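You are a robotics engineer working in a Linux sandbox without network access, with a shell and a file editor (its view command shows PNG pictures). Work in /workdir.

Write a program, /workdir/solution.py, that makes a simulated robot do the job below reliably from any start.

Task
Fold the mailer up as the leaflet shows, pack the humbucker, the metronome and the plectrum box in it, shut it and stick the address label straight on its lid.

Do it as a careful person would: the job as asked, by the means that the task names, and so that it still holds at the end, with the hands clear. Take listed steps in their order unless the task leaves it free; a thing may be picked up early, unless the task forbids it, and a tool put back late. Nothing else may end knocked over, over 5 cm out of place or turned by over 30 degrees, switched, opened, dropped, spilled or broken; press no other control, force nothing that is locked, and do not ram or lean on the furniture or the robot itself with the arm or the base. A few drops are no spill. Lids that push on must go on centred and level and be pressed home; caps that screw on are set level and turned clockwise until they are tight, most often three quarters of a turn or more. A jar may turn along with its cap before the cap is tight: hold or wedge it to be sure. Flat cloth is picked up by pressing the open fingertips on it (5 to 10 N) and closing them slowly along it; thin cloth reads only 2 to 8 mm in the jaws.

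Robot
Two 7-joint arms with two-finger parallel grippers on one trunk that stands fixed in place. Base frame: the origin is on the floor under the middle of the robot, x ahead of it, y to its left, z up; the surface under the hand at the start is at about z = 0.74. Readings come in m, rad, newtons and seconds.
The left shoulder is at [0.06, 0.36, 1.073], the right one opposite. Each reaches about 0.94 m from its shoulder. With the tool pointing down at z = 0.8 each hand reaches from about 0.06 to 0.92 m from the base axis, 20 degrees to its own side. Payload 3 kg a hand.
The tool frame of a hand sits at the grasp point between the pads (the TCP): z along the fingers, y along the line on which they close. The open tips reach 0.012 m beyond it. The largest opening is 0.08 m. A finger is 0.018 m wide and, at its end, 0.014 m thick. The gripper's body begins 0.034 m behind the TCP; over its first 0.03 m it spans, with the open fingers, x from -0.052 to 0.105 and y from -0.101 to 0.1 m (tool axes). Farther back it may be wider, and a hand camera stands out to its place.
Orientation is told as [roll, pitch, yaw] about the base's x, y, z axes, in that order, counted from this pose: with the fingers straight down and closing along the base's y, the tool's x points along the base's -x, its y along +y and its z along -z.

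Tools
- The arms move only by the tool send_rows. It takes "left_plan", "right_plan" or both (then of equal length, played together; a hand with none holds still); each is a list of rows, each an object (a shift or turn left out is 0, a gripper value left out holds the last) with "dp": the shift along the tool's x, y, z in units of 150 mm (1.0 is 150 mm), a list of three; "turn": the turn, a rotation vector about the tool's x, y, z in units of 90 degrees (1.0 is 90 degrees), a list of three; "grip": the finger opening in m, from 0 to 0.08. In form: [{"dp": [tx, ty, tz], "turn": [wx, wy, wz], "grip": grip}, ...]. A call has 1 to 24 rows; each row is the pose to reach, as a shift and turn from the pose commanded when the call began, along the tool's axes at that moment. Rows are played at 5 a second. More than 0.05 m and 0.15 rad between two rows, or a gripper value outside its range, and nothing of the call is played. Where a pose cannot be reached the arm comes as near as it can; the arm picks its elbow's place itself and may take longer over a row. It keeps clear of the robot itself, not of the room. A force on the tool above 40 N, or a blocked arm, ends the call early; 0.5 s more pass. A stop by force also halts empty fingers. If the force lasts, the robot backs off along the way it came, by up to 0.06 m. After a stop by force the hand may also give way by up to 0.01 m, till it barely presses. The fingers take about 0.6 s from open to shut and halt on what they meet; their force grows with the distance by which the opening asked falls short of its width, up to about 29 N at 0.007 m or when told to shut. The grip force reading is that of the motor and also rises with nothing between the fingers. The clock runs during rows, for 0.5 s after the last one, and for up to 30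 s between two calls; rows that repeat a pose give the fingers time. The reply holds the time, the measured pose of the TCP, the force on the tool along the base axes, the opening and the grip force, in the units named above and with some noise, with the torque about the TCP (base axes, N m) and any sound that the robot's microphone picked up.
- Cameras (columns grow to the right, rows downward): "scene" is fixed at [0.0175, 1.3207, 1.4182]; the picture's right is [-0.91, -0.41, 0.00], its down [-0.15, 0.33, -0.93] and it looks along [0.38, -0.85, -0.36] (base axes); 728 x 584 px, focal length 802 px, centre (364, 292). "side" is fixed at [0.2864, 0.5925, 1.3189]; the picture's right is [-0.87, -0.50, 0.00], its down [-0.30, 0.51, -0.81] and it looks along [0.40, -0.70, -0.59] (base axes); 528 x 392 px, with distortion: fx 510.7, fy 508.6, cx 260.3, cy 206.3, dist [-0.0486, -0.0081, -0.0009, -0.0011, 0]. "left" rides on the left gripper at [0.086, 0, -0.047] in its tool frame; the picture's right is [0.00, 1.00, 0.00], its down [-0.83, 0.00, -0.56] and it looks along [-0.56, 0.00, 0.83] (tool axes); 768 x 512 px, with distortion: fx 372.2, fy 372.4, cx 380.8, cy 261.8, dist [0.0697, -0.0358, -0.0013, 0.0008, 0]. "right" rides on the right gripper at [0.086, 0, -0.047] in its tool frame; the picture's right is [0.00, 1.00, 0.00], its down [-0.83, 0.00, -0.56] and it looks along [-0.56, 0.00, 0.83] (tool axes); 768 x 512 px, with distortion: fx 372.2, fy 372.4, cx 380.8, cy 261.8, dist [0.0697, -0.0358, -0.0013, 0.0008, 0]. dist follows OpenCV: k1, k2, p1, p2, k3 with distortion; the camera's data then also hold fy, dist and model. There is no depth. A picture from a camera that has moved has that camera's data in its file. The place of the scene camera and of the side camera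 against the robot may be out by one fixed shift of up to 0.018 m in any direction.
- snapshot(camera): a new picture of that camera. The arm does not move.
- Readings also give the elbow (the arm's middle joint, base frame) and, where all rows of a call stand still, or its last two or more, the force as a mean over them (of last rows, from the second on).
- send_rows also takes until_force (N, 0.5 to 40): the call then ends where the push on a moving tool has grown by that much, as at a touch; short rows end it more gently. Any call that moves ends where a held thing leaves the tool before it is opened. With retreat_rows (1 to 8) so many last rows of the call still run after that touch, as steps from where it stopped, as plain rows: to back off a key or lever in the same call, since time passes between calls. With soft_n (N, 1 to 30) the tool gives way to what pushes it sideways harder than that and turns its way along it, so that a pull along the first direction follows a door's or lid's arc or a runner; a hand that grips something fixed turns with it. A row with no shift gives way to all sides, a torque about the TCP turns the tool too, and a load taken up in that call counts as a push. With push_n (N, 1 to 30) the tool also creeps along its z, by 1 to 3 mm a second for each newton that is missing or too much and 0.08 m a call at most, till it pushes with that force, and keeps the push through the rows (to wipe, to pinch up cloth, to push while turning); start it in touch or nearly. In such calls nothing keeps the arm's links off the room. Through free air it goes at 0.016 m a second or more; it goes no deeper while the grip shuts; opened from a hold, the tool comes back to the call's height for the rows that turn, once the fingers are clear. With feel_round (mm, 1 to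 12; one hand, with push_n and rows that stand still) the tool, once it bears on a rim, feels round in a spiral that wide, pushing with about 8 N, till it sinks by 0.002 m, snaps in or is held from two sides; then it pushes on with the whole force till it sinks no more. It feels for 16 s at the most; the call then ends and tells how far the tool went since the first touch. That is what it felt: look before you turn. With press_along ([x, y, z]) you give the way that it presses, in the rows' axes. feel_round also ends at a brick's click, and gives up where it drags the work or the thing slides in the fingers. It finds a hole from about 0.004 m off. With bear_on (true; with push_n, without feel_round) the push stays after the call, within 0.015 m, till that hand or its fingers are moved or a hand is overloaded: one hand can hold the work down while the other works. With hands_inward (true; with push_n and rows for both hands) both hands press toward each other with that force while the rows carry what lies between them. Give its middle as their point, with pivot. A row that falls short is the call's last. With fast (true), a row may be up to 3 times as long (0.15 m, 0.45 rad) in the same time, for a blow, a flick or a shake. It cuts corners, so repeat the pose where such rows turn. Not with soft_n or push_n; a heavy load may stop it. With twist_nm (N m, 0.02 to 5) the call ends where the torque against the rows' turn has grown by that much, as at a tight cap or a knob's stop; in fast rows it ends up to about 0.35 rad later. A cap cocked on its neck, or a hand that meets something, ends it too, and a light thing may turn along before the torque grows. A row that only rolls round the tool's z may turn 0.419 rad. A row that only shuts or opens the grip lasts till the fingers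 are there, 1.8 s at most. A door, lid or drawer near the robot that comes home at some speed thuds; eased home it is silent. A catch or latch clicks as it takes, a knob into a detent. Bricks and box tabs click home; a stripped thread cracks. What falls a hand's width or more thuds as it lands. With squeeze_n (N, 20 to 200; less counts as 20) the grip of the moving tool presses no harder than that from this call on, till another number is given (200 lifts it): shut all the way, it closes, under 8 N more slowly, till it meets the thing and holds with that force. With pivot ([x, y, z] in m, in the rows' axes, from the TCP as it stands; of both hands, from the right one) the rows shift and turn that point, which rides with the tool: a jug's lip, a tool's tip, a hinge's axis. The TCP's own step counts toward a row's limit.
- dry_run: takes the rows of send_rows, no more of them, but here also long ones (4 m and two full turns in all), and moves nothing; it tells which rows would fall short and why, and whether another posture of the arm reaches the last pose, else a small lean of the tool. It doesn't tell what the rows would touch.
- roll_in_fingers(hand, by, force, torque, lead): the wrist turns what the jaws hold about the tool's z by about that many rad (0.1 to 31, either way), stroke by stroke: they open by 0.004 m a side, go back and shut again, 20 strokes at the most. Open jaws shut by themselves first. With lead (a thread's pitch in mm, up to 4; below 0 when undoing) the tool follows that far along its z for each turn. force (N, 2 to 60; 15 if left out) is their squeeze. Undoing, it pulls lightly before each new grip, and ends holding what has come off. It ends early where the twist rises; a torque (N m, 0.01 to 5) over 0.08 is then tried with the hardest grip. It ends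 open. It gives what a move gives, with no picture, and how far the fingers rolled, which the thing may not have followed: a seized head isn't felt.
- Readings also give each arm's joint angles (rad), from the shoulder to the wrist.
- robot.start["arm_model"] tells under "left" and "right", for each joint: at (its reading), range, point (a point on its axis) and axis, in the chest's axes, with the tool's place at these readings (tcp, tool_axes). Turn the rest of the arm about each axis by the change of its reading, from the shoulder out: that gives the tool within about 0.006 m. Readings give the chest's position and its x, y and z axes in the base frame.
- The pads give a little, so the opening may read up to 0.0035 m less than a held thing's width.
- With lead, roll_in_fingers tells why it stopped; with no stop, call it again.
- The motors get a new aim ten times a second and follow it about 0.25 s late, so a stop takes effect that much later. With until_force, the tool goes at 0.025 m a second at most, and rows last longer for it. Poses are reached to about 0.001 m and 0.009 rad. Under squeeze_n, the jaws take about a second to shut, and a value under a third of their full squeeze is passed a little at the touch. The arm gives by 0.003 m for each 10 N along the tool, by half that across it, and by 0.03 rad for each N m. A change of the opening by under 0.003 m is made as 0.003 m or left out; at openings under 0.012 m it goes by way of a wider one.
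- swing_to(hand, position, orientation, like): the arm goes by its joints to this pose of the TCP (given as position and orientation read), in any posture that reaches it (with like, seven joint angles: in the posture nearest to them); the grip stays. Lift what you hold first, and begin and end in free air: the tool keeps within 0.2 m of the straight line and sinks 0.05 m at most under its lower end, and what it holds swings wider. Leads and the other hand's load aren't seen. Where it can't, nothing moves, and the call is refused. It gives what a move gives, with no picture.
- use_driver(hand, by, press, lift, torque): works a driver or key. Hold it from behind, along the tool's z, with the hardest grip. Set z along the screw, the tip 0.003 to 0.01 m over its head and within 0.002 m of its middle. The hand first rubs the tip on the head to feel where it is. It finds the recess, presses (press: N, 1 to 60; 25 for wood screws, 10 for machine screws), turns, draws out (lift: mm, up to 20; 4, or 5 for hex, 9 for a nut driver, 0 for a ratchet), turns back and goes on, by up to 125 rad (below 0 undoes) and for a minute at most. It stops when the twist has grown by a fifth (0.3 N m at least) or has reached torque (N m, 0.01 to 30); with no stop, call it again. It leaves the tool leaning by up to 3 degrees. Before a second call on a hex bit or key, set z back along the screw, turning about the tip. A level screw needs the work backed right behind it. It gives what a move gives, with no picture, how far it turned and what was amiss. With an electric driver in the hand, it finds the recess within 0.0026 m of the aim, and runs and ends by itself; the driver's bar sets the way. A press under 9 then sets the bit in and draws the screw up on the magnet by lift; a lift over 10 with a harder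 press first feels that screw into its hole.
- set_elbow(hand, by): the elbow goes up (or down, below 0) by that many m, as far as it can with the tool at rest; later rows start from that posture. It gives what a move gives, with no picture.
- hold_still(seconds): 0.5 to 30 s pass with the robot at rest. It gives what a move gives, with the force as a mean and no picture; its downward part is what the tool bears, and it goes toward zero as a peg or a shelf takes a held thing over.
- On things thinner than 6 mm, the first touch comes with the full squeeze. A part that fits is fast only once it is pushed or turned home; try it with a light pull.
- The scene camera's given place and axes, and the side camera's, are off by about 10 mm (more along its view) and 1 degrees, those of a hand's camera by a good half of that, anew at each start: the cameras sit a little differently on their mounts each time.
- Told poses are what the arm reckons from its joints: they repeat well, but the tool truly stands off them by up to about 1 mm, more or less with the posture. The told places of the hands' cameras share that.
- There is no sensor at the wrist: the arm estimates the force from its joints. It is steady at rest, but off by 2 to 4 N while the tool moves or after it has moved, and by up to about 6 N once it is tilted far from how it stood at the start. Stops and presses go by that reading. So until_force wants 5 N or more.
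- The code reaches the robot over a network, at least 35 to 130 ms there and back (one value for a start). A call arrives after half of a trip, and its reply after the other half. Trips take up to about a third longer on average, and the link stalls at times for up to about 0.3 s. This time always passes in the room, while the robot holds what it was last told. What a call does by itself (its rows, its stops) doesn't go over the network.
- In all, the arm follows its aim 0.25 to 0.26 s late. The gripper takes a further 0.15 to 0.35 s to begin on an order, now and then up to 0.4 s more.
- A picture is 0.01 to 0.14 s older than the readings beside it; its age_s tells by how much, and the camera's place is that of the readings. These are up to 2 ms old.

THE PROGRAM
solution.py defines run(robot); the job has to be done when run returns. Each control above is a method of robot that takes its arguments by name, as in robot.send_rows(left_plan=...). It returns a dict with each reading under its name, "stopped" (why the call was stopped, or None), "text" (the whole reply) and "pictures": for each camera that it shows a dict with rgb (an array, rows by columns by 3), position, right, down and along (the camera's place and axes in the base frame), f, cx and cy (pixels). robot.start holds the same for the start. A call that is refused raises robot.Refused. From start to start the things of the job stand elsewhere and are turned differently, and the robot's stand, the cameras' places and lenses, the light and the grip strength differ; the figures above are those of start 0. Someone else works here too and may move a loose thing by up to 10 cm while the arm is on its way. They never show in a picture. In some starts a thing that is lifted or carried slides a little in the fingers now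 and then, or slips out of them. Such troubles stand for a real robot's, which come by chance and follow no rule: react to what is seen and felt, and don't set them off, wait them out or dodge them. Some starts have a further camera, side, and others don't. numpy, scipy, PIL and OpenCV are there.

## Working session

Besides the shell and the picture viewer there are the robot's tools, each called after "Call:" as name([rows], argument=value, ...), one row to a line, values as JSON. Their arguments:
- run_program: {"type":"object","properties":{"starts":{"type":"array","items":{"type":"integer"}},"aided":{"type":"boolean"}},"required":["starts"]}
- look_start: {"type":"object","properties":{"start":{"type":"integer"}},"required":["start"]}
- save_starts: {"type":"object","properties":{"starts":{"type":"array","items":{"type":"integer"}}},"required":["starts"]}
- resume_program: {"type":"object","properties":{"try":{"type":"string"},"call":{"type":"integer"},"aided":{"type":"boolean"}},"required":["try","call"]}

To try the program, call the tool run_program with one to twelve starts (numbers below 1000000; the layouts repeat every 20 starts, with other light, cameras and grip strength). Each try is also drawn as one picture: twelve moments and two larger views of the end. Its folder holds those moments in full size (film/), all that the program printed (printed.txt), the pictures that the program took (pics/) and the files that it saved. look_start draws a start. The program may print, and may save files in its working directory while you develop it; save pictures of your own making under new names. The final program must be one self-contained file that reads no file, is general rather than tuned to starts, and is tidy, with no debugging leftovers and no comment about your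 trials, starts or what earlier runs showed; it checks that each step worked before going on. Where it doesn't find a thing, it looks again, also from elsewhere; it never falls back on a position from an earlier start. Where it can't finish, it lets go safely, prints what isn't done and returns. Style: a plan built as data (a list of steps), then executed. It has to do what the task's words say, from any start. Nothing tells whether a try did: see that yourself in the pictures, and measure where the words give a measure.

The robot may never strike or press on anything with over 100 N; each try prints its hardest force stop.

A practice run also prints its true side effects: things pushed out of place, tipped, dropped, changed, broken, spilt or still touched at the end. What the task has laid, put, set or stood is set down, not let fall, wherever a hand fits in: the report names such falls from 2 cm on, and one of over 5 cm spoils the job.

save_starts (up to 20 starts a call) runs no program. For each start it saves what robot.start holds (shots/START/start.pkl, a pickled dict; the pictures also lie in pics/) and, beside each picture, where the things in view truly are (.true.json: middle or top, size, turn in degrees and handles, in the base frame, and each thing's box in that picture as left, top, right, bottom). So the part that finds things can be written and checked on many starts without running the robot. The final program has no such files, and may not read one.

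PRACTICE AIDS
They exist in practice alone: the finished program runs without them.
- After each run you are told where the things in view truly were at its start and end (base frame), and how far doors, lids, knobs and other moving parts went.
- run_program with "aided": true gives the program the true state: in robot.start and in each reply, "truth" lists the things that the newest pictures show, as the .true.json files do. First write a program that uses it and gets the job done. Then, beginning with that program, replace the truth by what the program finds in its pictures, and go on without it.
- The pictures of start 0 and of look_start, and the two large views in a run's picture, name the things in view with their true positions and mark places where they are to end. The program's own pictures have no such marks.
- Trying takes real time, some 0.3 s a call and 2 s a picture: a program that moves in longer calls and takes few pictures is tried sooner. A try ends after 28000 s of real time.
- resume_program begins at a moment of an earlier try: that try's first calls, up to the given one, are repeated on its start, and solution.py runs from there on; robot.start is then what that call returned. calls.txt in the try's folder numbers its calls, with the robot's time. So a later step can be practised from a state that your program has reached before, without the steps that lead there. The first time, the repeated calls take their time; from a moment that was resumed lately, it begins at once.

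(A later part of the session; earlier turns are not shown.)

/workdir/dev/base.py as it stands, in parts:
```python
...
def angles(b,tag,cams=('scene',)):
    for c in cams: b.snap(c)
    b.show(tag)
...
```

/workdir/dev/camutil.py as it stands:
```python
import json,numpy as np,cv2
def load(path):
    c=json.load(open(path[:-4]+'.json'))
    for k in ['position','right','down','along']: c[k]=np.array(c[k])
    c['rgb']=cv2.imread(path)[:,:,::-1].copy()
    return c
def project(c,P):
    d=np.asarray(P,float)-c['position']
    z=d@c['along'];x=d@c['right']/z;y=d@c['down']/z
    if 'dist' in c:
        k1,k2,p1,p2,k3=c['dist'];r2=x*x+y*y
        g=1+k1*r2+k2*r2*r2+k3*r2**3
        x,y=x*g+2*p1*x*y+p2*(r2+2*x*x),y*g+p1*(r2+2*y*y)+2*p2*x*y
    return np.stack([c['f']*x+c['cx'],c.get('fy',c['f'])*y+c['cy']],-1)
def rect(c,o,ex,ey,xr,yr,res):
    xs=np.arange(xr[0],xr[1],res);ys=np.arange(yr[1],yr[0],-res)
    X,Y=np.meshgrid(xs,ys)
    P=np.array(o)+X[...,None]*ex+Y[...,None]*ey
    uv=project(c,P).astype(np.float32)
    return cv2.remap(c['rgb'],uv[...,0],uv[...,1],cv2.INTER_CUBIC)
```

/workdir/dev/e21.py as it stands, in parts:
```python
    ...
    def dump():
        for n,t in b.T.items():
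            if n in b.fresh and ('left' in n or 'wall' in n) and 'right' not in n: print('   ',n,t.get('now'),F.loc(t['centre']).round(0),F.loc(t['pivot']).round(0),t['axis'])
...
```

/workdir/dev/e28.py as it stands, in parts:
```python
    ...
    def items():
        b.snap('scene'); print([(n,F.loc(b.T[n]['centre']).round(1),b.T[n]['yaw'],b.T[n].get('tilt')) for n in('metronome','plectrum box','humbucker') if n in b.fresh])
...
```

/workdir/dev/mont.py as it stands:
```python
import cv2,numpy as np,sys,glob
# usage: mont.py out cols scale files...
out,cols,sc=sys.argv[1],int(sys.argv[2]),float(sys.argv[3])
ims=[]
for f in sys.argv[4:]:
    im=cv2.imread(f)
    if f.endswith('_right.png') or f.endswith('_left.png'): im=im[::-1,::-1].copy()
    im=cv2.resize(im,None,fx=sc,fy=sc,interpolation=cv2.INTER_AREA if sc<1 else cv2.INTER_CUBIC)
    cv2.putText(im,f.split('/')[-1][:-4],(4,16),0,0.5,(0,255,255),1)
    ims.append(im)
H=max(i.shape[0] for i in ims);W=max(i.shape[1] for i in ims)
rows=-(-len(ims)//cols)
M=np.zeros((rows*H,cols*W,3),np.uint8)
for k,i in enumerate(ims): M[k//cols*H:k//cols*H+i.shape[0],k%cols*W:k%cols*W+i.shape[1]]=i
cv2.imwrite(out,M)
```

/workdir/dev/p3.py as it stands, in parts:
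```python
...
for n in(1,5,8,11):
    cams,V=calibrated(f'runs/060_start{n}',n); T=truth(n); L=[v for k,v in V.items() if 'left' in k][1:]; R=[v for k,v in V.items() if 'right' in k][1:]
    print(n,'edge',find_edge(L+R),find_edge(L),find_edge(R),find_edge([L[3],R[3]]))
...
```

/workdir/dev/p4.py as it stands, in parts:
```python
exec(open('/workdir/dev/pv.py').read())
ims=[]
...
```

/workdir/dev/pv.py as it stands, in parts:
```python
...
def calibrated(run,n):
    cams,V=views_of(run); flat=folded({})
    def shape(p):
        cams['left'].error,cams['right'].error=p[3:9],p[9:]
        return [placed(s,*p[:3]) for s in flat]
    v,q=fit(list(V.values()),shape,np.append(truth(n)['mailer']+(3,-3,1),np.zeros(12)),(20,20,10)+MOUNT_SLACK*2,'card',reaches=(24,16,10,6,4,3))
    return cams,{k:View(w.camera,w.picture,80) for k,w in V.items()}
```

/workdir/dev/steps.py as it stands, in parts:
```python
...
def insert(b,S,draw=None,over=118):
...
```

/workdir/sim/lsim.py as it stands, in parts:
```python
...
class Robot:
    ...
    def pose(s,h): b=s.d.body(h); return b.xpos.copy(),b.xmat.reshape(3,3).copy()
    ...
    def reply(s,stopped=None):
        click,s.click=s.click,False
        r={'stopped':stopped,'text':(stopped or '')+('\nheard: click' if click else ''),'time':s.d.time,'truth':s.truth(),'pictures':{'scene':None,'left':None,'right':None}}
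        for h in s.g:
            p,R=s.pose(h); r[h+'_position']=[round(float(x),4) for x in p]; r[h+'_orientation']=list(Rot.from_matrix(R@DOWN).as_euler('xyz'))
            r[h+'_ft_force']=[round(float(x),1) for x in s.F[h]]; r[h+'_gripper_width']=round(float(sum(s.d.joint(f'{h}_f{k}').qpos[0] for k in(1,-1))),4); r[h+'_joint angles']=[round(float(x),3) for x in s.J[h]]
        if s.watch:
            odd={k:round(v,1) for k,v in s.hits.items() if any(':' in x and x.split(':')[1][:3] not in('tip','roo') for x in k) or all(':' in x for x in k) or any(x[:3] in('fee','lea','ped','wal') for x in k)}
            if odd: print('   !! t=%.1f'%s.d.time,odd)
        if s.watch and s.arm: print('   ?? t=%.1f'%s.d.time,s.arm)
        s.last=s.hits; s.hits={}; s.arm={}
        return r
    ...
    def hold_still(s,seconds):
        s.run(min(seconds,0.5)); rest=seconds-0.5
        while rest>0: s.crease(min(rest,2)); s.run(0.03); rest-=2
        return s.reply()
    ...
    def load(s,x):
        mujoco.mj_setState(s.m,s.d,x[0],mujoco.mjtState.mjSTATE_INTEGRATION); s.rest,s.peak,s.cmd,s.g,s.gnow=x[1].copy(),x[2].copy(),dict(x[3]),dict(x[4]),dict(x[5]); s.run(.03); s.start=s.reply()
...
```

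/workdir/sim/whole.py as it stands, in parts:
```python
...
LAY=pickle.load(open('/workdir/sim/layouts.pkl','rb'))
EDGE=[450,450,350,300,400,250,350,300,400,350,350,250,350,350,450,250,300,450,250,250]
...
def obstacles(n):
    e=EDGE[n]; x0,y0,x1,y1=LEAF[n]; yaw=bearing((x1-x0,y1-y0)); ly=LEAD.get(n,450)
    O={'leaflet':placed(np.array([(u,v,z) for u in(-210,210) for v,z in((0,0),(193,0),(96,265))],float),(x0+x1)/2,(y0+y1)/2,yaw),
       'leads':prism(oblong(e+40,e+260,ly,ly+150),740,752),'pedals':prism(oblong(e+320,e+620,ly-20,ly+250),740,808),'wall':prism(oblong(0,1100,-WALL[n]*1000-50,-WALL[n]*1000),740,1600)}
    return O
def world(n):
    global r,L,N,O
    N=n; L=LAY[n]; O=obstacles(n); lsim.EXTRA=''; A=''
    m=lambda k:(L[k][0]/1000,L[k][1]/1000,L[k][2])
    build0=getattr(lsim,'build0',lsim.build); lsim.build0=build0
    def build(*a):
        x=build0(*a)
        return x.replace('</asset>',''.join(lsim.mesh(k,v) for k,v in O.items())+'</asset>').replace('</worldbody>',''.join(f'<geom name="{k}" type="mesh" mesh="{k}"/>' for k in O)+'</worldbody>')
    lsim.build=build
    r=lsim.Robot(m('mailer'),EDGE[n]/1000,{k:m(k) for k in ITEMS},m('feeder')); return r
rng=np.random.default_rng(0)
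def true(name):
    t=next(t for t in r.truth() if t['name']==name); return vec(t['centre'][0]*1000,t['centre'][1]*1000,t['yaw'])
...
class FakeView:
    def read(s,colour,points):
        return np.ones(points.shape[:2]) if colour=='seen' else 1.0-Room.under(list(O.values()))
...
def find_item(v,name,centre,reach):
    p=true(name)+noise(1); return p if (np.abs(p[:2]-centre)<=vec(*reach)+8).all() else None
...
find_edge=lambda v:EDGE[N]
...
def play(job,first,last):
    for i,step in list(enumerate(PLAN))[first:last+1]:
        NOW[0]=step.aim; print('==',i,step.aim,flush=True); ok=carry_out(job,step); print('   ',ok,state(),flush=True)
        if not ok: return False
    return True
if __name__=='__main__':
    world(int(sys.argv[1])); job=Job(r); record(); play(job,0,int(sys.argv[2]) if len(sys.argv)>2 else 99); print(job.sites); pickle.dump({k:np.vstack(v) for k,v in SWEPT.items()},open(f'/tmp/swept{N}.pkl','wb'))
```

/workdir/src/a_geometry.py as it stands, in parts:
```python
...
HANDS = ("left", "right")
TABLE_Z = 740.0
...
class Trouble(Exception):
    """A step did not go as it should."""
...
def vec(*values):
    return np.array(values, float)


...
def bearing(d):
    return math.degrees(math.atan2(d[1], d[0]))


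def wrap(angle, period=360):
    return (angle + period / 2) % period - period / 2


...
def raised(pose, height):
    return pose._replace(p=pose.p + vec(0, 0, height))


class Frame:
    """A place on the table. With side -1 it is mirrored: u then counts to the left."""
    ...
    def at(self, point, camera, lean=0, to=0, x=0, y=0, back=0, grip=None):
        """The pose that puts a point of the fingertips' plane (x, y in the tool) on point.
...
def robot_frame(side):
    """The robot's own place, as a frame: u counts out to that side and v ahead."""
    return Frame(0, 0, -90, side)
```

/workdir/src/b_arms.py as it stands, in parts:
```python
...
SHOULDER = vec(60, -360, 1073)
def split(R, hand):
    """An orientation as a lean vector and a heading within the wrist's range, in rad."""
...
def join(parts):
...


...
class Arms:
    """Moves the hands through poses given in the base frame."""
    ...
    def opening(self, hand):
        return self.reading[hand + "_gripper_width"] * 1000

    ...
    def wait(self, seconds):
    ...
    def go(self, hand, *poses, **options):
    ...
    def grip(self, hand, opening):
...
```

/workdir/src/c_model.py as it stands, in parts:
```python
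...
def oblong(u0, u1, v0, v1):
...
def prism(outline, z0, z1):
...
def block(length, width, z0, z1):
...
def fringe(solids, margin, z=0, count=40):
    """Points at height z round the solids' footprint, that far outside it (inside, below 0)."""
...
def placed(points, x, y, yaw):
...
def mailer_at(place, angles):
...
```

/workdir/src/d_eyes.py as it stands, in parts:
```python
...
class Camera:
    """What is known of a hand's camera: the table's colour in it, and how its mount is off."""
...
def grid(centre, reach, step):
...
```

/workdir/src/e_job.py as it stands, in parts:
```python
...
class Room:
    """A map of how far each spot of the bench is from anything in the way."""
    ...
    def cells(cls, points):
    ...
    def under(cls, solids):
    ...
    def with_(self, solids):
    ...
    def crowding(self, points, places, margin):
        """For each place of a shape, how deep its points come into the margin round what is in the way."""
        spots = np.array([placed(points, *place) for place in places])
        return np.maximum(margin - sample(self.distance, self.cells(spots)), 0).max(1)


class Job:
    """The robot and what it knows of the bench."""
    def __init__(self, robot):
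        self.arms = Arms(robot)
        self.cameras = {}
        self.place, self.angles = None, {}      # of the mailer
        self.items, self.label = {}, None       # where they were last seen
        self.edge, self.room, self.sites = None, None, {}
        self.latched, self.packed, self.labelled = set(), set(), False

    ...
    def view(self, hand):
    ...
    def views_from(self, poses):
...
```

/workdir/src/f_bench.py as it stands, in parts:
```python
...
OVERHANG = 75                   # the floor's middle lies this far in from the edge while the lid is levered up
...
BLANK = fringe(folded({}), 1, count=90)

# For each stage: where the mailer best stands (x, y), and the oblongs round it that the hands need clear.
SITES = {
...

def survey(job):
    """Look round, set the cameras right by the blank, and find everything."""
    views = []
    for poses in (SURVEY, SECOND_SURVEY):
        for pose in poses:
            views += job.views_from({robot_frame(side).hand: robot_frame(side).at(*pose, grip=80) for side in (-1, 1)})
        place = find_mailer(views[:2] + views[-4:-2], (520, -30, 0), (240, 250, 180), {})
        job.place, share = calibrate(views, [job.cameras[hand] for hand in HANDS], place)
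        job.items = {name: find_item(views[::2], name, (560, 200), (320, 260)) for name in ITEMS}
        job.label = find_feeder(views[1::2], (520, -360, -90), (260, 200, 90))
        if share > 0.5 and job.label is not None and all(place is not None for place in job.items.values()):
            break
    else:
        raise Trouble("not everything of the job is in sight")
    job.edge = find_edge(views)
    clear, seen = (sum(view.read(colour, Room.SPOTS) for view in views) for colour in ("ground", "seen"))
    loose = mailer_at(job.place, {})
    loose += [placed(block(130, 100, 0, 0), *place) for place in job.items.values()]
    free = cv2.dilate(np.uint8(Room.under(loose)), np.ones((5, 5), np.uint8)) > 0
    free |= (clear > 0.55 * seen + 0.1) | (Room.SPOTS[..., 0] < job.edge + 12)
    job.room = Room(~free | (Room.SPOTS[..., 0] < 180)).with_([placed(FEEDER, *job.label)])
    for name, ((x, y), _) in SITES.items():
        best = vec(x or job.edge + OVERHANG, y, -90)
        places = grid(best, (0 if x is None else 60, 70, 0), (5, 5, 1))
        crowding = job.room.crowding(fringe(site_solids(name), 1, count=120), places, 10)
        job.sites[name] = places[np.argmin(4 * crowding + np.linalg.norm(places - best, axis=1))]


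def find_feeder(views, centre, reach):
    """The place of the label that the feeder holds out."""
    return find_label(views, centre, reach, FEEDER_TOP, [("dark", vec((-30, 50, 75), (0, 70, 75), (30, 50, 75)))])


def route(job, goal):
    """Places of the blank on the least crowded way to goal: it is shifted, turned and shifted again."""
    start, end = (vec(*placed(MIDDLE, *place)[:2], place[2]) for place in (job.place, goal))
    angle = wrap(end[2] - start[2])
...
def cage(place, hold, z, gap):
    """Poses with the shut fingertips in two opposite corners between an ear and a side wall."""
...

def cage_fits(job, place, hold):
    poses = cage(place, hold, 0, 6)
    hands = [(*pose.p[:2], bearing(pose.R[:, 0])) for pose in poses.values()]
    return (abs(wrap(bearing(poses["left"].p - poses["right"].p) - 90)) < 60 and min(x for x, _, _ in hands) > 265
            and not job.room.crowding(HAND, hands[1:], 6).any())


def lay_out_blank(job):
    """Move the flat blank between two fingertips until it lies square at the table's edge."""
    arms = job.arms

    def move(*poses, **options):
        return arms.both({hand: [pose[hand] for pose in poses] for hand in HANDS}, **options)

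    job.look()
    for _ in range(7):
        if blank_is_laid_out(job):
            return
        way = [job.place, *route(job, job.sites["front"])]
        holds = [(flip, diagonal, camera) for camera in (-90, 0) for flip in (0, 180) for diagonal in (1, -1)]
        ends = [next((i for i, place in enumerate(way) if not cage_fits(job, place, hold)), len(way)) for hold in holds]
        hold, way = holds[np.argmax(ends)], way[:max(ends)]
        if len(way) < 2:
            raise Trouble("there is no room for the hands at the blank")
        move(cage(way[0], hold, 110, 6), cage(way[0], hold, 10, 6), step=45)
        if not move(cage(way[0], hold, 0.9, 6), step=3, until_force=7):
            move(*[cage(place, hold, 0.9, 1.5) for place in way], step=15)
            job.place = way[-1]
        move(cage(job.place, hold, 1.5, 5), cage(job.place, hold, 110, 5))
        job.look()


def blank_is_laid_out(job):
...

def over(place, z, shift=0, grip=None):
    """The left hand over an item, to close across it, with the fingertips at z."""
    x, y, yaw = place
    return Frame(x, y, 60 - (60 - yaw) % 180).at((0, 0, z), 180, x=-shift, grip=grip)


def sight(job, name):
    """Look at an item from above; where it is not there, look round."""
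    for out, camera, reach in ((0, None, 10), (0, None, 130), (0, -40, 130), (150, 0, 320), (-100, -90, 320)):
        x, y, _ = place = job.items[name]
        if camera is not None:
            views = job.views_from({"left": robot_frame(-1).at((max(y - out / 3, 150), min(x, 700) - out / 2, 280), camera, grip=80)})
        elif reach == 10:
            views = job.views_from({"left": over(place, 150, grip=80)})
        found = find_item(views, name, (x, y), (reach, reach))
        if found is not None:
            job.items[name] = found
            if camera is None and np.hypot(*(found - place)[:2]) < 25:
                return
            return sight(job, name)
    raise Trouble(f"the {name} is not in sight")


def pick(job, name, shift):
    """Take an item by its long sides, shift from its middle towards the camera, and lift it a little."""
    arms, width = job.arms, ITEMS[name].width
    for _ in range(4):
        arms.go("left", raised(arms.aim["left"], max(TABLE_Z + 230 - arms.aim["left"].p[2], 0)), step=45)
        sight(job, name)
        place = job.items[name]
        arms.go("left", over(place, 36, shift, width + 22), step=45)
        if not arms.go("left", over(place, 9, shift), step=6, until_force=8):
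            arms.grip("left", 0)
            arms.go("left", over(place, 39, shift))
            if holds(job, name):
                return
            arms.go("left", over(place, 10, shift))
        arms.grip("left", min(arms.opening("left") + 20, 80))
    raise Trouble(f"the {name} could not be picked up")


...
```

```bash
cd /workdir; cat > src/x_dev.py <<'EOF'

# ================= development hooks
import pickle, time, os, traceback
np.set_printoptions(precision=1, suppress=True, linewidth=200)
RESUME = None   # (folder, step)
LAST = 99
TRUTH = {}; CALLS = [0]; LOG = []
_call = Arms.call
def call(self, control, **a):
    CALLS[0] += 1
    reply = _call(self, control, **a)
    for t in reply.get("truth") or []: TRUTH[t["name"]] = t
    note = reply["stopped"] or ""
    if "click" in reply["text"] or "thud" in reply["text"]: note += " " + re.search(r"heard.*", reply["text"]).group(0)
    if "out of reach" in reply["text"]: note += " " + reply["text"][:300].replace("\n", " / ")
    who = "/".join(f.name for f in traceback.extract_stack()[:-1] if f.name not in ("both", "go", "run", "carry_out", "<module>", "<lambda>"))[-60:]
    if note and "as much as" not in note: print(f"   [{CALLS[0]}] {who}: {note}")
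    r = self.reading
    with open("trace.txt", "a") as f:
        f.write(f"{CALLS[0]} {control} {who} t={r['time']} " + " ".join(f"{h[0].upper()} p{vec(*r[h+'_position'])*1000} F{vec(*r[h+'_ft_force'])} w{r[h+'_gripper_width']*1000:.1f} q{np.round(r[h+'_joint angles'],2).tolist()}" for h in HANDS) + f" {note}\n")
    return reply
Arms.call = call
def tp(name):
    t = TRUTH.get(name); return None if t is None else vec(t["centre"][0]*1000, t["centre"][1]*1000, t.get("yaw", 0))
short = lambda k: "".join(w[0] for w in k.split())
def report(job):
    if job.place is None: return
    m = tp("mailer"); s = f"   mailer {job.place}" + (f" err {job.place - m}" if m is not None else "")
    s += " " + " ".join(f"{short(k)}{v:.0f}/{TRUTH.get('mailer ' + k, {}).get('now', float('nan')):.0f}" for k, v in job.angles.items())
    print(s + " | " + " ".join(f"{short(k[7:])}/{t['now']:.0f}" for k, t in TRUTH.items() if k[:7] == "mailer " and k[7:] not in job.angles and t.get("now", 0) > 3))
def report_items(job):
    print("   " + " ".join(f"{k[:4]} {p} true {tp(k)}" for k, p in [*job.items.items(), ("address label", job.label)]))
_fit_mailer = fit_mailer
def fit_mailer(*a):
    out = _fit_mailer(*a); print(f"   share {out[2]:.2f}"); return out
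_carry_out = carry_out
def carry_out(job, step):
    i = next(i for i, s in enumerate(PLAN) if s is step)
    if RESUME and i < RESUME[1] or i > LAST: return i <= LAST
    if RESUME and i == RESUME[1]:
        state, CALLS[0] = pickle.load(open(f"/workdir/runs/{RESUME[0]}/state{i}.pkl", "rb"))
        for k, v in state.items():
            if k == "cameras": v = {h: Camera.__new__(Camera) for h in v}; [v[h].__dict__.update(state[k][h]) for h in v]
            if k == "room" and v is not None: v = Room(v)
            setattr(job, k, v)
    state = {k: v for k, v in job.__dict__.items() if k != "arms"}
    state.update(cameras={h: c.__dict__ for h, c in job.cameras.items()}, room=job.room and job.room.blocked)
    pickle.dump((state, CALLS[0]), open(f"state{i}.pkl", "wb"))
    print(f"== {i} {step.aim} (call {CALLS[0]}, t {job.arms.reading['time']:.0f})")
    try:
        return _carry_out(job, step)
    finally:
        report(job)
        if step.action in (survey, make_room, pack, stick_label, press_label): report_items(job)
        if step.action is survey: print("   edge", job.edge, job.sites, [c.error for c in job.cameras.values()])
_run = run
def run(robot):
    if RESUME:
        model = pickle.load(open("/workdir/shots/1/start.pkl", "rb"))["arm_model"]
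        fresh = robot.hold_still(seconds=0.5); robot.start.update(fresh, arm_model=model)
    try: _run(robot)
    except Exception: print(traceback.format_exc())
    print(" " * 3000)
EOF
python3 - <<'EOF'
s=open('/workdir/sim/lsim.py').read()
s=s.replace("if odd: print('   !! t=%.1f'%s.d.time,odd)","if odd and s.watch is True: print('   !! t=%.1f'%s.d.time,odd)\n            if callable(s.watch): s.watch(odd,s.arm)").replace("if s.watch and s.arm:","if s.watch is True and s.arm:")
open('/workdir/sim/lsim.py','w').write(s)
s=open('/workdir/sim/whole.py').read()
s=s.replace("m('feeder')); return r","m('feeder'),watch=watch); return r")
s=s.replace("def world(n):","""import traceback
ODD={}
def watch(odd,arm):
    who=[f.name for f in traceback.extract_stack() if f.filename=='<string>' and f.name not in('both','go','call','grip','wait','carry_out','views_from')]; who=who[-1] if who[-1:]!=['swing'] and who else '/'.join(who[-2:])
    for k,v in odd.items(): k=who+' '+'+'.join(k); ODD[k]=max(ODD.get(k,0),float(v))
    for k,v in arm.items():
        if k!='apart' or v<.185: ODD[who+' '+k]=min(ODD.get(who+' '+k,9),v)
def world(n):""")
s=s.replace("print('   ',ok,state(),flush=True)","print('   ',ok,state(),flush=True); odd=[f'{k} {v}' for k,v in ODD.items() if not(0<v<1 and '+' in k) and 'wall top+' not in k]; odd and print('    !!','; '.join(odd)); ODD.clear()")
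open('/workdir/sim/whole.py','w').write(s)
EOF
(timeout 570 python3 sim/whole.py 5 > /tmp/w5.txt 2>&1 &) ; timeout 570 python3 sim/whole.py 1 2>&1 | cut -c1-420 | tail -n +14; cut -c1-420 /tmp/w5.txt
```

```text
== 6 fold and lock the left end
    True t=199 [527.1  20.8 -89.6] fw85 bw85 l10 lfe89 lbe89 low90 lwt90 liw90 | [ 461.2  399.5 -149.6] [710.  257.6 -90. ] [737. 342. 141.]
    !! square_up left:box+lid 3.6; square_up left:wrist+tuck flap 1.7
== 7 fold and lock the right end
    True t=256 [525.6  81.  -90.2] fw85 bw85 l10 lfe89 lbe89 low90 lwt90 liw90 rfe89 rbe89 row90 rwt90 riw90 | [ 461.4  399.3 -149.5] [710.  257.6 -90. ] [737. 342. 141.]
    !! slide left:body+lid 1.3
== 8 pack the metronome
    True t=277 [525.8  82.2 -90.4] fw85 bw85 l10 lfe89 lbe89 low90 lwt90 liw90 rfe89 rbe89 row90 rwt90 riw90 | [ 461.5  399.2 -149.4] [532.1 123.4  -0.3] [737. 342. 141.]
== 9 pack the plectrum box
Trouble while trying to pack the plectrum box: the plectrum box could not be picked up
Trouble while trying to pack the plectrum box: the plectrum box could not be picked up
Trouble while trying to pack the plectrum box: the plectrum box could not be picked up
    False t=369 [525.8  82.2 -90.4] fw85 bw85 l10 lfe89 lbe89 low90 lwt90 liw90 rfe89 rbe89 row90 rwt90 riw90 | [ 461.8  398.8 -149.3] [532.1 123.4  -0.3] [737. 342. 141.]
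    !! pick left:body+pedals 25.1; back_off left:body+pedals 9.4; back_off/swing elbow y -0.431; back_off elbow y -0.432
{'front': array([525.,  40., -90.]), 'left': array([525.,  20., -90.]), 'right': array([525., 130., -90.]), 'packing': array([525.,  80., -90.])}
== 0 find the things
    True t=9 [ 435. -168.  -80.]  | [404. 271.  83.] [590. 141. 119.] [439. 181. -26.]
== 1 make room
    True t=48 [ 435. -168.  -80.]  | [741.2 179.3  90. ] [740.  179.2  90.1] [810.  189.9 -90. ]
== 2 lay out the blank
Trouble while trying to lay out the blank: left force passed its limit [-41.3  17.5  56.1]
    False t=224 [337.8  28.1 -90.9]  | [744.6 180.4  90. ] [743.5 179.4  90.1] [810.  189.9 -90. ]
    !! back_off/swing elbow y -0.422; look elbow y -0.603; move elbow y -0.595; move left q4 2.94; move left reach 0.048; look left reach 0.045; look left q1 2.83; look left q4 2.94; move left q1 2.84; move right q1 2.77
{'front': array([325.,  40., -90.]), 'left': array([525.,  -5., -90.]), 'right': array([525., 130., -90.]), 'packing': array([525.,  50., -90.])}
```

```bash
cd /workdir; cat > dev/sw.py <<'EOF'
import pickle,cv2,numpy as np,sys
S=pickle.load(open(f'/tmp/swept{sys.argv[1]}.pkl','rb')); ims=[]
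for k,P in S.items():
    if k[:4] in('make','pack'): continue
    im=np.full((330,420,3),255,np.uint8)
    for g in range(-400,401,100): cv2.line(im,(210+g//2,0),(210+g//2,330),(225,225,225)); cv2.line(im,(0,200-g//2),(420,200-g//2),(225,225,225))
    for zmax,c in((82,(230,200,150)),(45,(0,200,0)),(25,(0,0,255))):
        for u,v,z in P[P[:,2]<zmax][::1]: cv2.circle(im,(int(210+u/2),int(200-v/2)),1,c,-1)
    cv2.rectangle(im,(160,174),(260,226),(0,0,0)); cv2.putText(im,k,(3,14),0,.5,(0,0,0)); ims.append(im)
    for zmax in(25,82): q=P[P[:,2]<zmax]; len(q) and print(k,zmax,q[:,:2].min(0).round(),q[:,:2].max(0).round())
ims+=[ims[0]*0]*(-len(ims)%3); cv2.imwrite('/workdir/v/a.png',np.vstack([np.hstack(ims[i:i+3]) for i in range(0,len(ims),3)]))
EOF
python3 dev/sw.py 1
cat > dev/p6.py <<'EOF'
exec(open('/workdir/dev/pv.py').read()); exec(open('/workdir/src/e_job.py').read())
ims=[]
for n in(1,5,8,11):
    cams,V=calibrated(f'runs/060_start{n}',n); views=[v for k,v in V.items() if k[:3]!='000']
    clear, seen = (sum(view.read(colour, Room.SPOTS) for view in views) for colour in ("ground", "seen"))
    im=np.dstack([clear/np.maximum(seen,.01)*255]*3); im[seen<.5]=(120,0,0); im=im.astype(np.uint8)[::-1,::-1]; im=cv2.resize(im,None,fx=1.8,fy=1.8)
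    for g in range(-600,1000,100): cv2.line(im,(int((696-g)*.45),0),(int((696-g)*.45),500),(0,160,0)); cv2.line(im,(0,int((996-g)*.45)),(700,int((996-g)*.45)),(0,160,0)); cv2.putText(im,str(g),(int((696-g)*.45),400),0,.35,(0,0,255)); cv2.putText(im,str(g),(0,int((996-g)*.45)),0,.35,(0,0,255))
    ims.append(im)
cv2.imwrite('v/b.png',np.vstack([np.hstack(ims[:2]),np.hstack(ims[2:])]))
EOF
python3 dev/p6.py
```

```text
lay out the blank 25 [-180.  -80.] [180.  81.]
lay out the blank 82 [-264. -183.] [262. 124.]
raise the back wall 25 [-111. -114.] [195. 267.]
raise the back wall 82 [-153. -218.] [233. 271.]
fold the front wall 25 [-111. -192.] [177.   3.]
fold the front wall 82 [-153. -227.] [193.  73.]
fold the back wall 25 [-187.  -53.] [203. 269.]
fold the back wall 82 [-298. -100.] [231. 279.]
fold and lock the left end 25 [-350.  -60.] [-64. 181.]
fold and lock the left end 82 [-365. -169.] [201. 228.]
fold and lock the right end 25 [-70. -72.] [352. 179.]
fold and lock the right end 82 [-200. -164.] [366. 226.]
```

View /workdir/v/a.png

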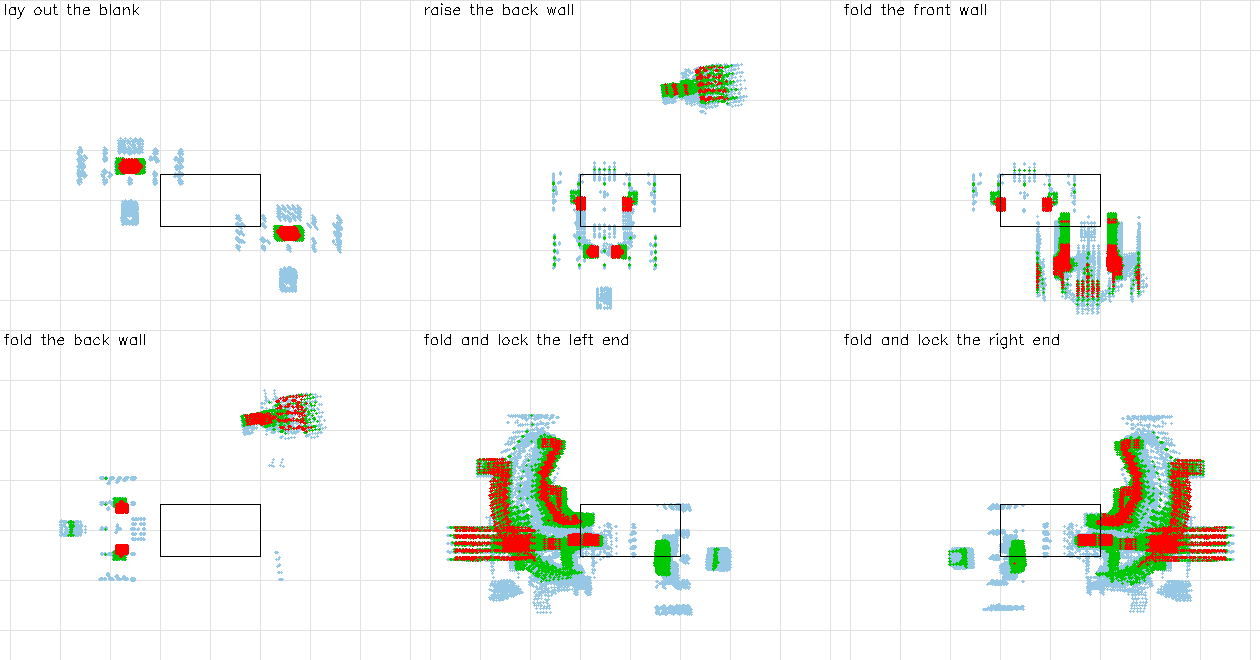

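View /workdir/v/b.png

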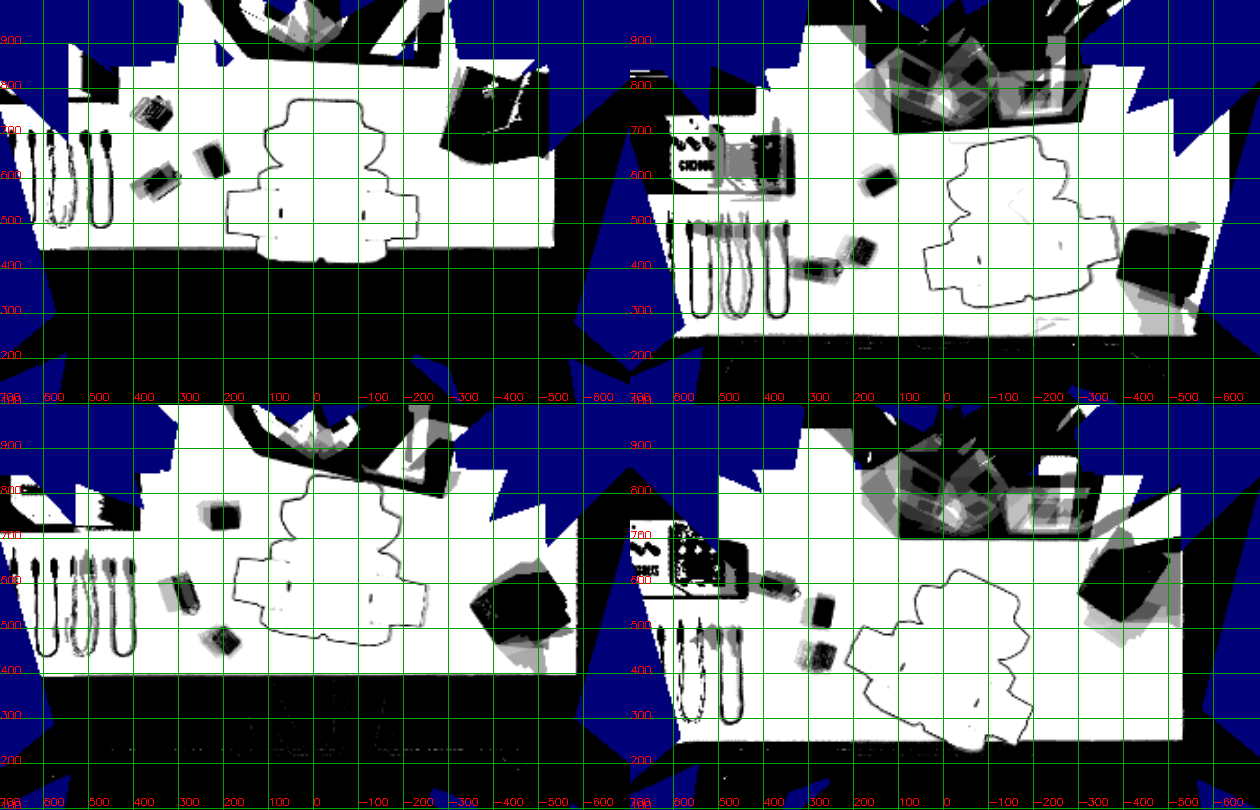

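```bash
cd /workdir; python3 - <<'EOF'
import glob,json
seen={}
for f in glob.glob('shots/*/pics/*.true.json'):
    d=json.load(open(f)); d=d if isinstance(d,list) else d['things']
    for t in d:
        if 'mailer' not in t['name']: seen.setdefault(t['name'],{})[f.split('/')[1]]=t
for k,v in seen.items():
    t=list(v.values())[0]; print(k,len(v),t.get('size'),t.get('foot_top_z'))
EOF
python3 dev/mont.py v/a.png 2 0.8 $(ls runs/060_start5/pics/*left.png | sed -n '2p;4p') $(ls runs/060_start11/pics/*left.png | sed -n '2p;4p')
```

```text
humbucker 20 [0.084, 0.038, 0.021] [0.74, 0.761]
metronome 20 [0.064, 0.04, 0.018] [0.74, 0.758]
plectrum box 20 [0.05, 0.038, 0.018] [0.74, 0.758]
address label 20 [0.08, 0.06, 0.0] [0.815, 0.816]
power plug 12 [0.011, 0.011, 0.045] [0.74, 0.751]
label feeder 12 [0.12, 0.118, 0.075] [0.74, 0.815]
power lead 10 None None
patch plug 4 [0.013, 0.013, 0.071] [0.74, 0.753]
patch lead 3 None None
leaflet 4 [0.42, 0.193, 0.265] [0.74, 1.005]
```

View /workdir/v/a.png

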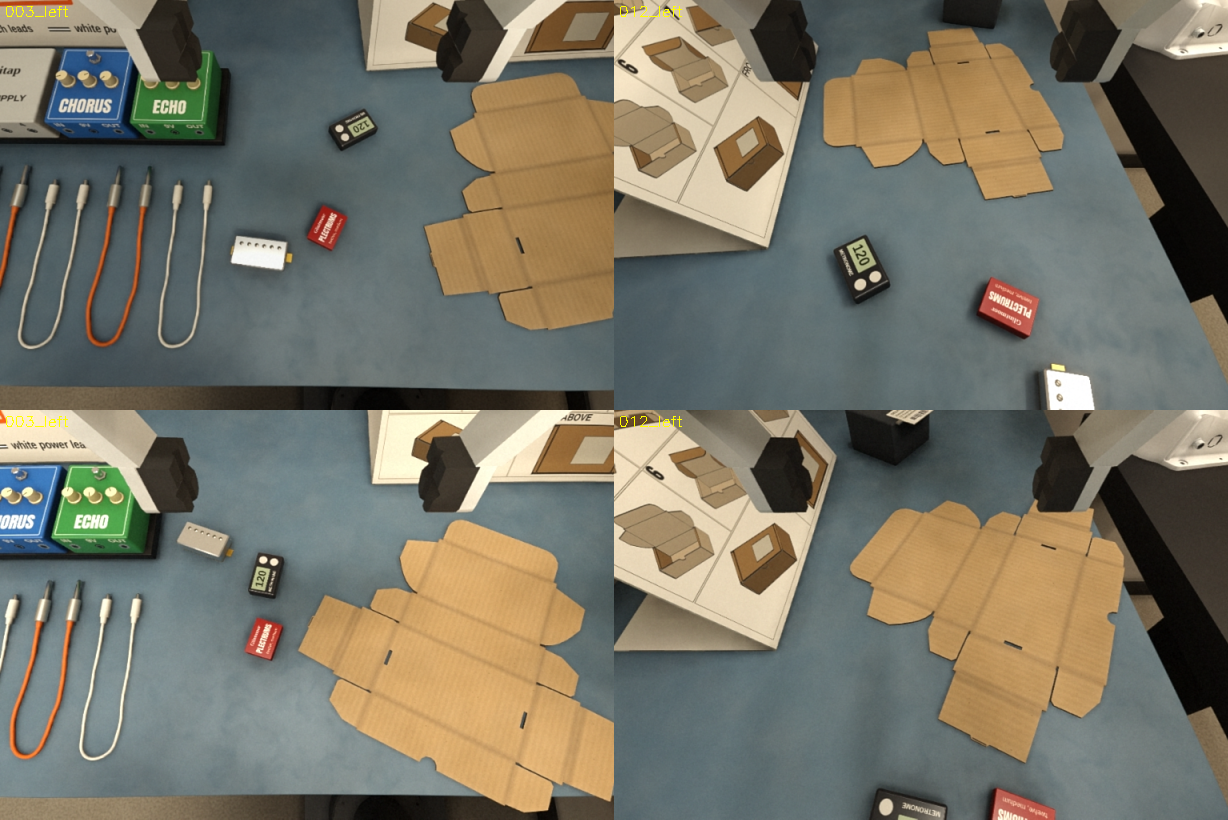

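```bash
cd /workdir; python3 - <<'EOF'
def sub(f,a,b):
    s=open(f).read(); assert s.count(a)==1,(f,a,s.count(a)); open(f,'w').write(s.replace(a,b))
def between(f,a,b,new):
    s=open(f).read(); i=s.index(a); j=s.index(b,i) if b else len(s); open(f,'w').write(s[:i]+new+s[j:])
f='/workdir/src/f_bench.py'; e='/workdir/src/e_job.py'
between(f,'# For each stage: where','def survey','''# For each stage: where the mailer best stands, and the oblongs round it that it and the hands sweep
# at the height of the items and at the height of the bulky things.
Site = namedtuple("Site", "x y low high")
END_LOW = [(-352, 212, -62, -8), (-292, 212, -8, 55), (-292, -100, 55, 100), (-175, -105, 100, 183)]
END_HIGH = [(-365, 212, -110, 100), (-230, 200, -165, -110), (-200, -100, 100, 195)]
SITES = {
    "front": Site(None, 40, [(-212, 212, -105, 105), (-130, 205, 105, 270)], [(-298, 212, -105, 105), (-130, 233, 105, 280)]),
    "left": Site(510, 10, END_LOW, END_HIGH),
    "right": Site(510, 120, *([(-u1, -u0, v0, v1) for u0, u1, v0, v1 in areas] for areas in (END_LOW, END_HIGH))),
    "packing": Site(510, 60, [(-105, 105, -55, 55)], [(-260, 200, -110, 130)]),
}


def patches(areas):
    return [prism(oblong(*area), 0, 0) for area in areas]


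def carpet(length, width):
    """Points all over an oblong."""
    return np.insert(np.mgrid[-0.5:0.5:7j, -0.5:0.5:7j].reshape(2, -1).T * (length, width), 2, 0, 1)


def item_at(name, place, margin=0):
    return placed(block(ITEMS[name].length + 2 * margin, ITEMS[name].width + 2 * margin, 0, 0), *place)


''')
between(f,'    job.edge = find_edge(views)','def find_feeder','''    job.edge = find_edge(views)
    map_bench(job, views)


def map_bench(job, views):
    """Note what is in the way, and choose the sites."""
    clear, seen = (sum(view.read(colour, Room.SPOTS) for view in views) for colour in ("table", "seen"))
    loose = Room.under(mailer_at(job.place, {}) + [item_at(name, place, 6) for name, place in job.items.items()])
    free = cv2.dilate(np.uint8(loose), np.ones((5, 5), np.uint8)) > 0
    free |= (clear > 0.55 * seen + 0.1) | (Room.SPOTS[..., 0] < job.edge + 12)
    job.room = Room(~free).with_([placed(FEEDER, *job.label)])
    job.bulky = Room(cv2.morphologyEx(np.uint8(job.room.blocked), cv2.MORPH_OPEN, np.ones((8, 8), np.uint8)) > 0)
    for name, site in SITES.items():
        best = vec(site.x or job.edge + OVERHANG, site.y, -90)
        places = grid(best, (55 if site.x else 0, 70, 0), (5, 5, 1))
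        places = places[places[:, 0] > job.edge + 68]
        low, high = (fringe(patches(areas), 1, count=140) for areas in (site.low, site.high))
        cost = 2 * job.room.crowding(low, places, 5) + 6 * job.bulky.crowding(high, places, 10)
        job.sites[name] = places[np.argmin(cost + np.linalg.norm(places - best, axis=1))]


''')
between(f,'def cage_fits','def lay_out_blank','''def cage_fits(job, place, hold):
    left, right = (cage(place, hold, 0, 6)[hand] for hand in HANDS)
    hands = [(*pose.p[:2], bearing(pose.R[:, 0])) for pose in (left, right)]
    reach = np.linalg.norm(vec(left.p[:2] * (1, -1), right.p[:2]) - SHOULDER[:2], axis=1)
    return (abs(wrap(bearing(left.p - right.p) - 90)) < 60 and reach.min() > 308 and min(left.p[0], right.p[0]) > 230
            and not job.bulky.crowding(HAND, hands, 2).any())


''')
between(f,'def over(place',None,'''def over(place, z, shift=0, grip=None):
    """The left hand over an item, to close across it, with the fingertips at z."""
    return Frame(*place).at((0, 0, z), 180, x=-shift, grip=grip)


def hand_room(job):
    """What the left hand's body has to keep clear of while it handles the items."""
    return job.bulky.with_([placed(solid, *job.sites["packing"]) for solid in patches([(-135, 135, 35, 100), (-100, 100, -55, 55)])])


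def grasps(place):
    """The item's place, named with each turn that the wrist can take it in."""
    x, y, yaw = place
    return vec(*[(x, y, angle) for angle in (yaw % 180 - 180, yaw % 180) if -150 < angle < 82] or [(x, y, yaw % 180)])


def grasp(room, place):
    places = grasps(place)
    return places[np.argmin(room.crowding(HAND, places + (0, 0, 180), 15) + np.abs(places[:, 2] + 30) / 50)]


def sight(job, name):
    """Find an item from straight above. Where it is no longer there, look round for it."""
    room, left = hand_room(job) if job.latched else job.bulky, robot_frame(-1)
    for _ in range(3):
        place = grasp(room, job.items[name])
        x, y, _ = place
        stances = [over(place, 170, grip=80), left.at((max(y, 150), min(x, 700), 300), -40, grip=80),
                   left.at((220, 520, 330), -90, grip=80), left.at((300, 520, 300), 20, grip=80)]
        for stance, reach in zip(stances, (130, 130, 320, 320)):
            found = find_item(job.views_from({"left": stance}), name, (x, y), (reach, reach))
            if found is not None:
                break
        else:
            break
        job.items[name] = grasp(room, found)
        if stance is stances[0] and np.hypot(*(found - place)[:2]) < 40:
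            return
    if found is None:
        raise Trouble(f"the {name} is not in sight")


def pick(job, name, shift):
    """Take an item by its long sides, shift from its middle towards the camera, and lift it a little."""
    arms, width = job.arms, ITEMS[name].width
    for _ in range(4):
        arms.go("left", raised(arms.aim["left"], max(TABLE_Z + 180 - arms.aim["left"].p[2], 0)), step=45)
        sight(job, name)
        place = job.items[name]
        arms.go("left", over(place, 80, shift, width + 22), over(place, 36, shift), step=45)
        if not arms.go("left", over(place, 9, shift), step=6, until_force=8):
            arms.grip("left", 0)
            arms.go("left", over(place, 36, shift))
            if holds(job, name):
                return
            arms.go("left", over(place, 10, shift))
        arms.grip("left", max(arms.opening("left"), width) + 14)
    raise Trouble(f"the {name} could not be picked up")


def holds(job, name):
    return abs(job.arms.opening("left") - ITEMS[name].width + 1) < 5


def hindrance(job, name, places):
    """How far an item at each of these places would be in the way, or hard to get at later."""
    item, sites = ITEMS[name], job.sites
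    needed = [placed(solid, *sites[site]) for site in SITES for solid in patches(SITES[site].low)]
    needed += [solid for stop in route(job, sites["front"])[::2] for solid in mailer_at(stop, {})]
    needed.append(np.vstack([placed(block(424, 110, 0, 0), *sites[site]) for site in ("front", "left")]))
    return (Room(Room.under(needed)).crowding(carpet(item.length, item.width), places, 12)
            + hand_room(job).crowding(HAND, places + (0, 0, 180), 8))


def parking(job, name):
    """The best place for an item to wait."""
    item, place = ITEMS[name], job.items[name]
    places = grid((570, 290, -30), (260, 130, 95), (10, 10, 22.5))
    places = places[(places[:, 0] > job.edge + 60) & (np.hypot(*(places[:, :2] - (60, 360)).T) > 320)]
    others = [item_at(other, job.items[other]) for other in ITEMS if other != name] + mailer_at(job.place, {})
    cost = hindrance(job, name, places) + job.room.with_(others).crowding(carpet(item.length, item.width), places, 10)
    cost += Room(Room.under(others)).crowding(carpet(20, item.width + 50), places, 6)
    fingers = [placed(block(20, ITEMS[other].width + 50, 0, 0), *job.items[other]) for other in ITEMS if other != name]
    cost += Room(Room.under(fingers)).crowding(carpet(item.length, item.width), places, 6)
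    return places[np.argmin(40 * cost + np.linalg.norm((places - place)[:, :2], axis=1) + np.maximum(places[:, 0] - 740, 0) * 2)]


def in_the_way(job, name):
    return hindrance(job, name, grasps(job.items[name])).min()


def room_is_made(job):
    return all(in_the_way(job, name) < 16 for name in ITEMS)


def make_room(job):
    """Move the items that lie where the blank or the hands will go."""
    arms = job.arms
    for name in sorted(ITEMS, key=lambda name: -job.items[name][0]):
        if in_the_way(job, name) > 6:
            pick(job, name, 0)
            goal = parking(job, name)
            arms.go("left", over(goal, 36), over(goal, 16))
            if holds(job, name):
                arms.go("left", over(goal, 8.5), step=3, until_force=8)
                job.items[name] = goal
            arms.grip("left", ITEMS[name].width + 16)
            arms.go("left", over(goal, 60))
            sight(job, name)


''')
sub(e,'self.edge, self.room, self.sites = None, None, {}','self.edge, self.sites = None, {}\n        self.room = self.bulky = None           # all that is in the way, and the bulky part of it')
sub(e,'''        spots = np.array([placed(points, *place) for place in places])
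''','''        x, y, yaw = vec(*places).T[..., None]
        spots = (points[:, 0] + 1j * points[:, 1]) * np.exp(1j * np.radians(yaw)) + x + 1j * y
        spots = np.dstack([spots.real, spots.imag, 0 * spots.real])
''')
sub('/workdir/src/x_dev.py','if k == "room" and v','if k in ("room", "bulky") and v')
sub('/workdir/src/x_dev.py','room=job.room and job.room.blocked)','room=job.room and job.room.blocked, bulky=job.bulky and job.bulky.blocked)')
sub('/workdir/sim/whole.py',"'leads':prism(oblong(e+40,e+260,ly,ly+150),740,752),'pedals':prism(oblong(e+320,e+620,ly-20,ly+250),740,808)","'leads':prism(oblong(e+40,e+260,ly,ly+12),740,752),'pedboard':prism(oblong(e+320,e+500,ly-15,ly+250),740,750),'pedals':prism(oblong(e+340,e+480,ly+5,ly+250),740,802)")
EOF
cat > sim/plan20.py <<'EOF'
"""planning only, for all layouts"""
exec(open('/workdir/sim/whole.py').read().split("if __name__")[0])
ims=[]
for n in (map(int,sys.argv[1:]) if sys.argv[1:] else range(20)):
    t0=time.time(); L=LAY[n]; O=obstacles(n); job=Job.__new__(Job); job.place=vec(*L['mailer']); job.items={k:vec(*L[k]) for k in ITEMS}; job.label=vec(*L['address label']); job.edge=EDGE[n]; job.sites={}; job.latched=set()
    map_bench(job,[FakeView()]); im=np.full(job.room.blocked.shape+(3,),255,np.uint8); im[job.room.blocked]=(160,160,160); im[job.bulky.blocked]=(90,90,90); im[Room.SPOTS[...,0]<job.edge]=(235,215,215)
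    im=cv2.resize(im,None,fx=2,fy=2,interpolation=0)
    def draw(s,c): cv2.polylines(im,[cv2.convexHull(np.int32(Room.cells(s)*2+1))],True,c,1)
    for s in SITES:
        for p in patches(SITES[s].low): draw(placed(p,*job.sites[s]),(200,230,200))
    way=route(job,job.sites['front'])
    for p in way[::6]: cv2.polylines(im,[np.int32(Room.cells(placed(BLANK,*p))*2+1)],True,(170,220,255),1)
    cv2.polylines(im,[np.int32(Room.cells(placed(BLANK,*job.place))*2+1)],True,(0,110,200),1)
    msg=''
    for name in sorted(ITEMS,key=lambda k:-job.items[k][0]):
        draw(item_at(name,job.items[name]),(200,0,200)); g=grasp(job.bulky,job.items[name]); c=job.bulky.crowding(HAND,[g+(0,0,180)],0)[0]
        if c>0: msg+=f' pick {name[:3]} {c:.0f}'
        if in_the_way(job,name)>6:
            job.items[name]=parking(job,name); cv2.fillConvexPoly(im,cv2.convexHull(np.int32(Room.cells(item_at(name,job.items[name]))*2+1)),(0,0,220)); msg+=f' {name[:3]}>{in_the_way(job,name):.0f}'
    c0=job.room.crowding(BLANK,[job.place],0)[0]; c1=job.room.crowding(BLANK,way,0).max(); legs=0
    for legs in range(1,8):
        way=[job.place,*route(job,job.sites['front'])]; holds_=[(f,d,c) for c in(-90,0) for f in(0,180) for d in(1,-1)]
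        ends=[next((i for i,p in enumerate(way) if not cage_fits(job,p,h)),len(way)) for h in holds_]
        if max(ends)<2: legs=-legs; break
        job.place=way[max(ends)-1]
        if blank_is_laid_out(job): break
    print(n,' '.join(f'{k[0]}{v[0]:.0f},{v[1]:.0f}({job.bulky.crowding(fringe(patches(SITES[k].high),1,count=140),[v],0)[0]:.0f})' for k,v in job.sites.items()),f'| route {c0:.0f} {c1:.0f} legs {legs} |',msg,f'{time.time()-t0:.0f}s')
    im=im[40:410,60:640][::-1,::-1].copy(); cv2.putText(im,str(n),(5,25),0,.9,(0,0,255),2); ims.append(cv2.resize(im,None,fx=.66,fy=.66,interpolation=cv2.INTER_AREA))
ims+=[ims[0]*0]*(-len(ims)%4); cv2.imwrite('/workdir/v/a.png',np.vstack([np.hstack(ims[i:i+4]) for i in range(0,len(ims),4)]))
EOF
time python3 sim/plan20.py
```

```text
0 f525,40(0) l520,10(0) r520,120(0) p520,60(0) | route 0 0 legs -1 |  ple>0 hum>0 met>0 1s
1 f525,40(0) l520,10(0) r520,120(0) p520,60(0) | route 0 0 legs 1 |  pick ple 2 ple>0 met>0 hum>0 1s
2 f425,40(0) l510,10(0) r510,120(0) p510,60(0) | route 0 0 legs 7 |  ple>0 met>0 hum>0 3s
3 f375,40(0) l510,10(0) r510,120(0) p510,60(0) | route 0 0 legs 1 |  met>0 ple>0 hum>0 1s
4 f475,40(0) l510,10(0) r510,120(0) p510,60(0) | route 0 0 legs 7 |  met>0 ple>0 hum>0 1s
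5 f325,40(0) l510,5(0) r510,110(0) p510,60(0) | route 0 0 legs 7 |  met>0 ple>0 hum>0 1s
6 f425,40(0) l510,10(0) r510,120(0) p510,60(0) | route 0 0 legs 7 |  met>0 2s
7 f375,40(0) l490,10(0) r500,120(0) p510,60(0) | route 5 0 legs 2 |  pick ple 22 ple>0 hum>0 met>0 1s
8 f475,40(0) l510,10(0) r510,120(0) p510,60(0) | route 0 0 legs 1 |  met>0 hum>0 ple>0 1s
9 f425,40(0) l510,10(0) r510,120(0) p510,60(0) | route 0 0 legs 7 |  hum>0 met>0 1s
10 f425,40(0) l510,10(0) r510,120(0) p510,60(0) | route 0 0 legs 1 |  met>0 hum>0 1s
11 f325,40(0) l510,10(0) r505,120(0) p510,60(0) | route 0 0 legs 7 |  hum>0 met>0 ple>0 1s
12 f425,40(0) l510,10(0) r510,120(0) p510,60(0) | route 0 0 legs 1 |  ple>0 hum>0 met>0 1s
13 f425,40(0) l510,10(0) r510,120(0) p510,60(0) | route 0 0 legs 1 |  ple>0 met>0 hum>0 1s
14 f525,40(0) l520,10(0) r520,120(0) p520,60(0) | route 0 0 legs 1 |  ple>0 met>0 0s
15 f325,40(0) l510,10(0) r480,120(0) p510,60(0) | route 0 0 legs -1 |  met>0 hum>0 1s
16 f375,40(0) l510,20(0) r510,125(0) p510,60(0) | route 0 0 legs 7 |  pick ple 8 ple>0 pick met 7 met>0 hum>0 3s
17 f525,40(0) l520,10(0) r520,120(0) p520,60(0) | route 0 0 legs 7 |  met>0 ple>0 2s
18 f325,40(0) l510,10(0) r510,120(0) p510,60(0) | route 0 0 legs 2 |  hum>0 0s
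19 f325,40(0) l480,10(0) r490,120(0) p510,60(0) | route 0 0 legs 1 |  ple>0 met>0 hum>0 1s
real	0m21.517s
user	0m21.266s
sys	0m0.715s
```

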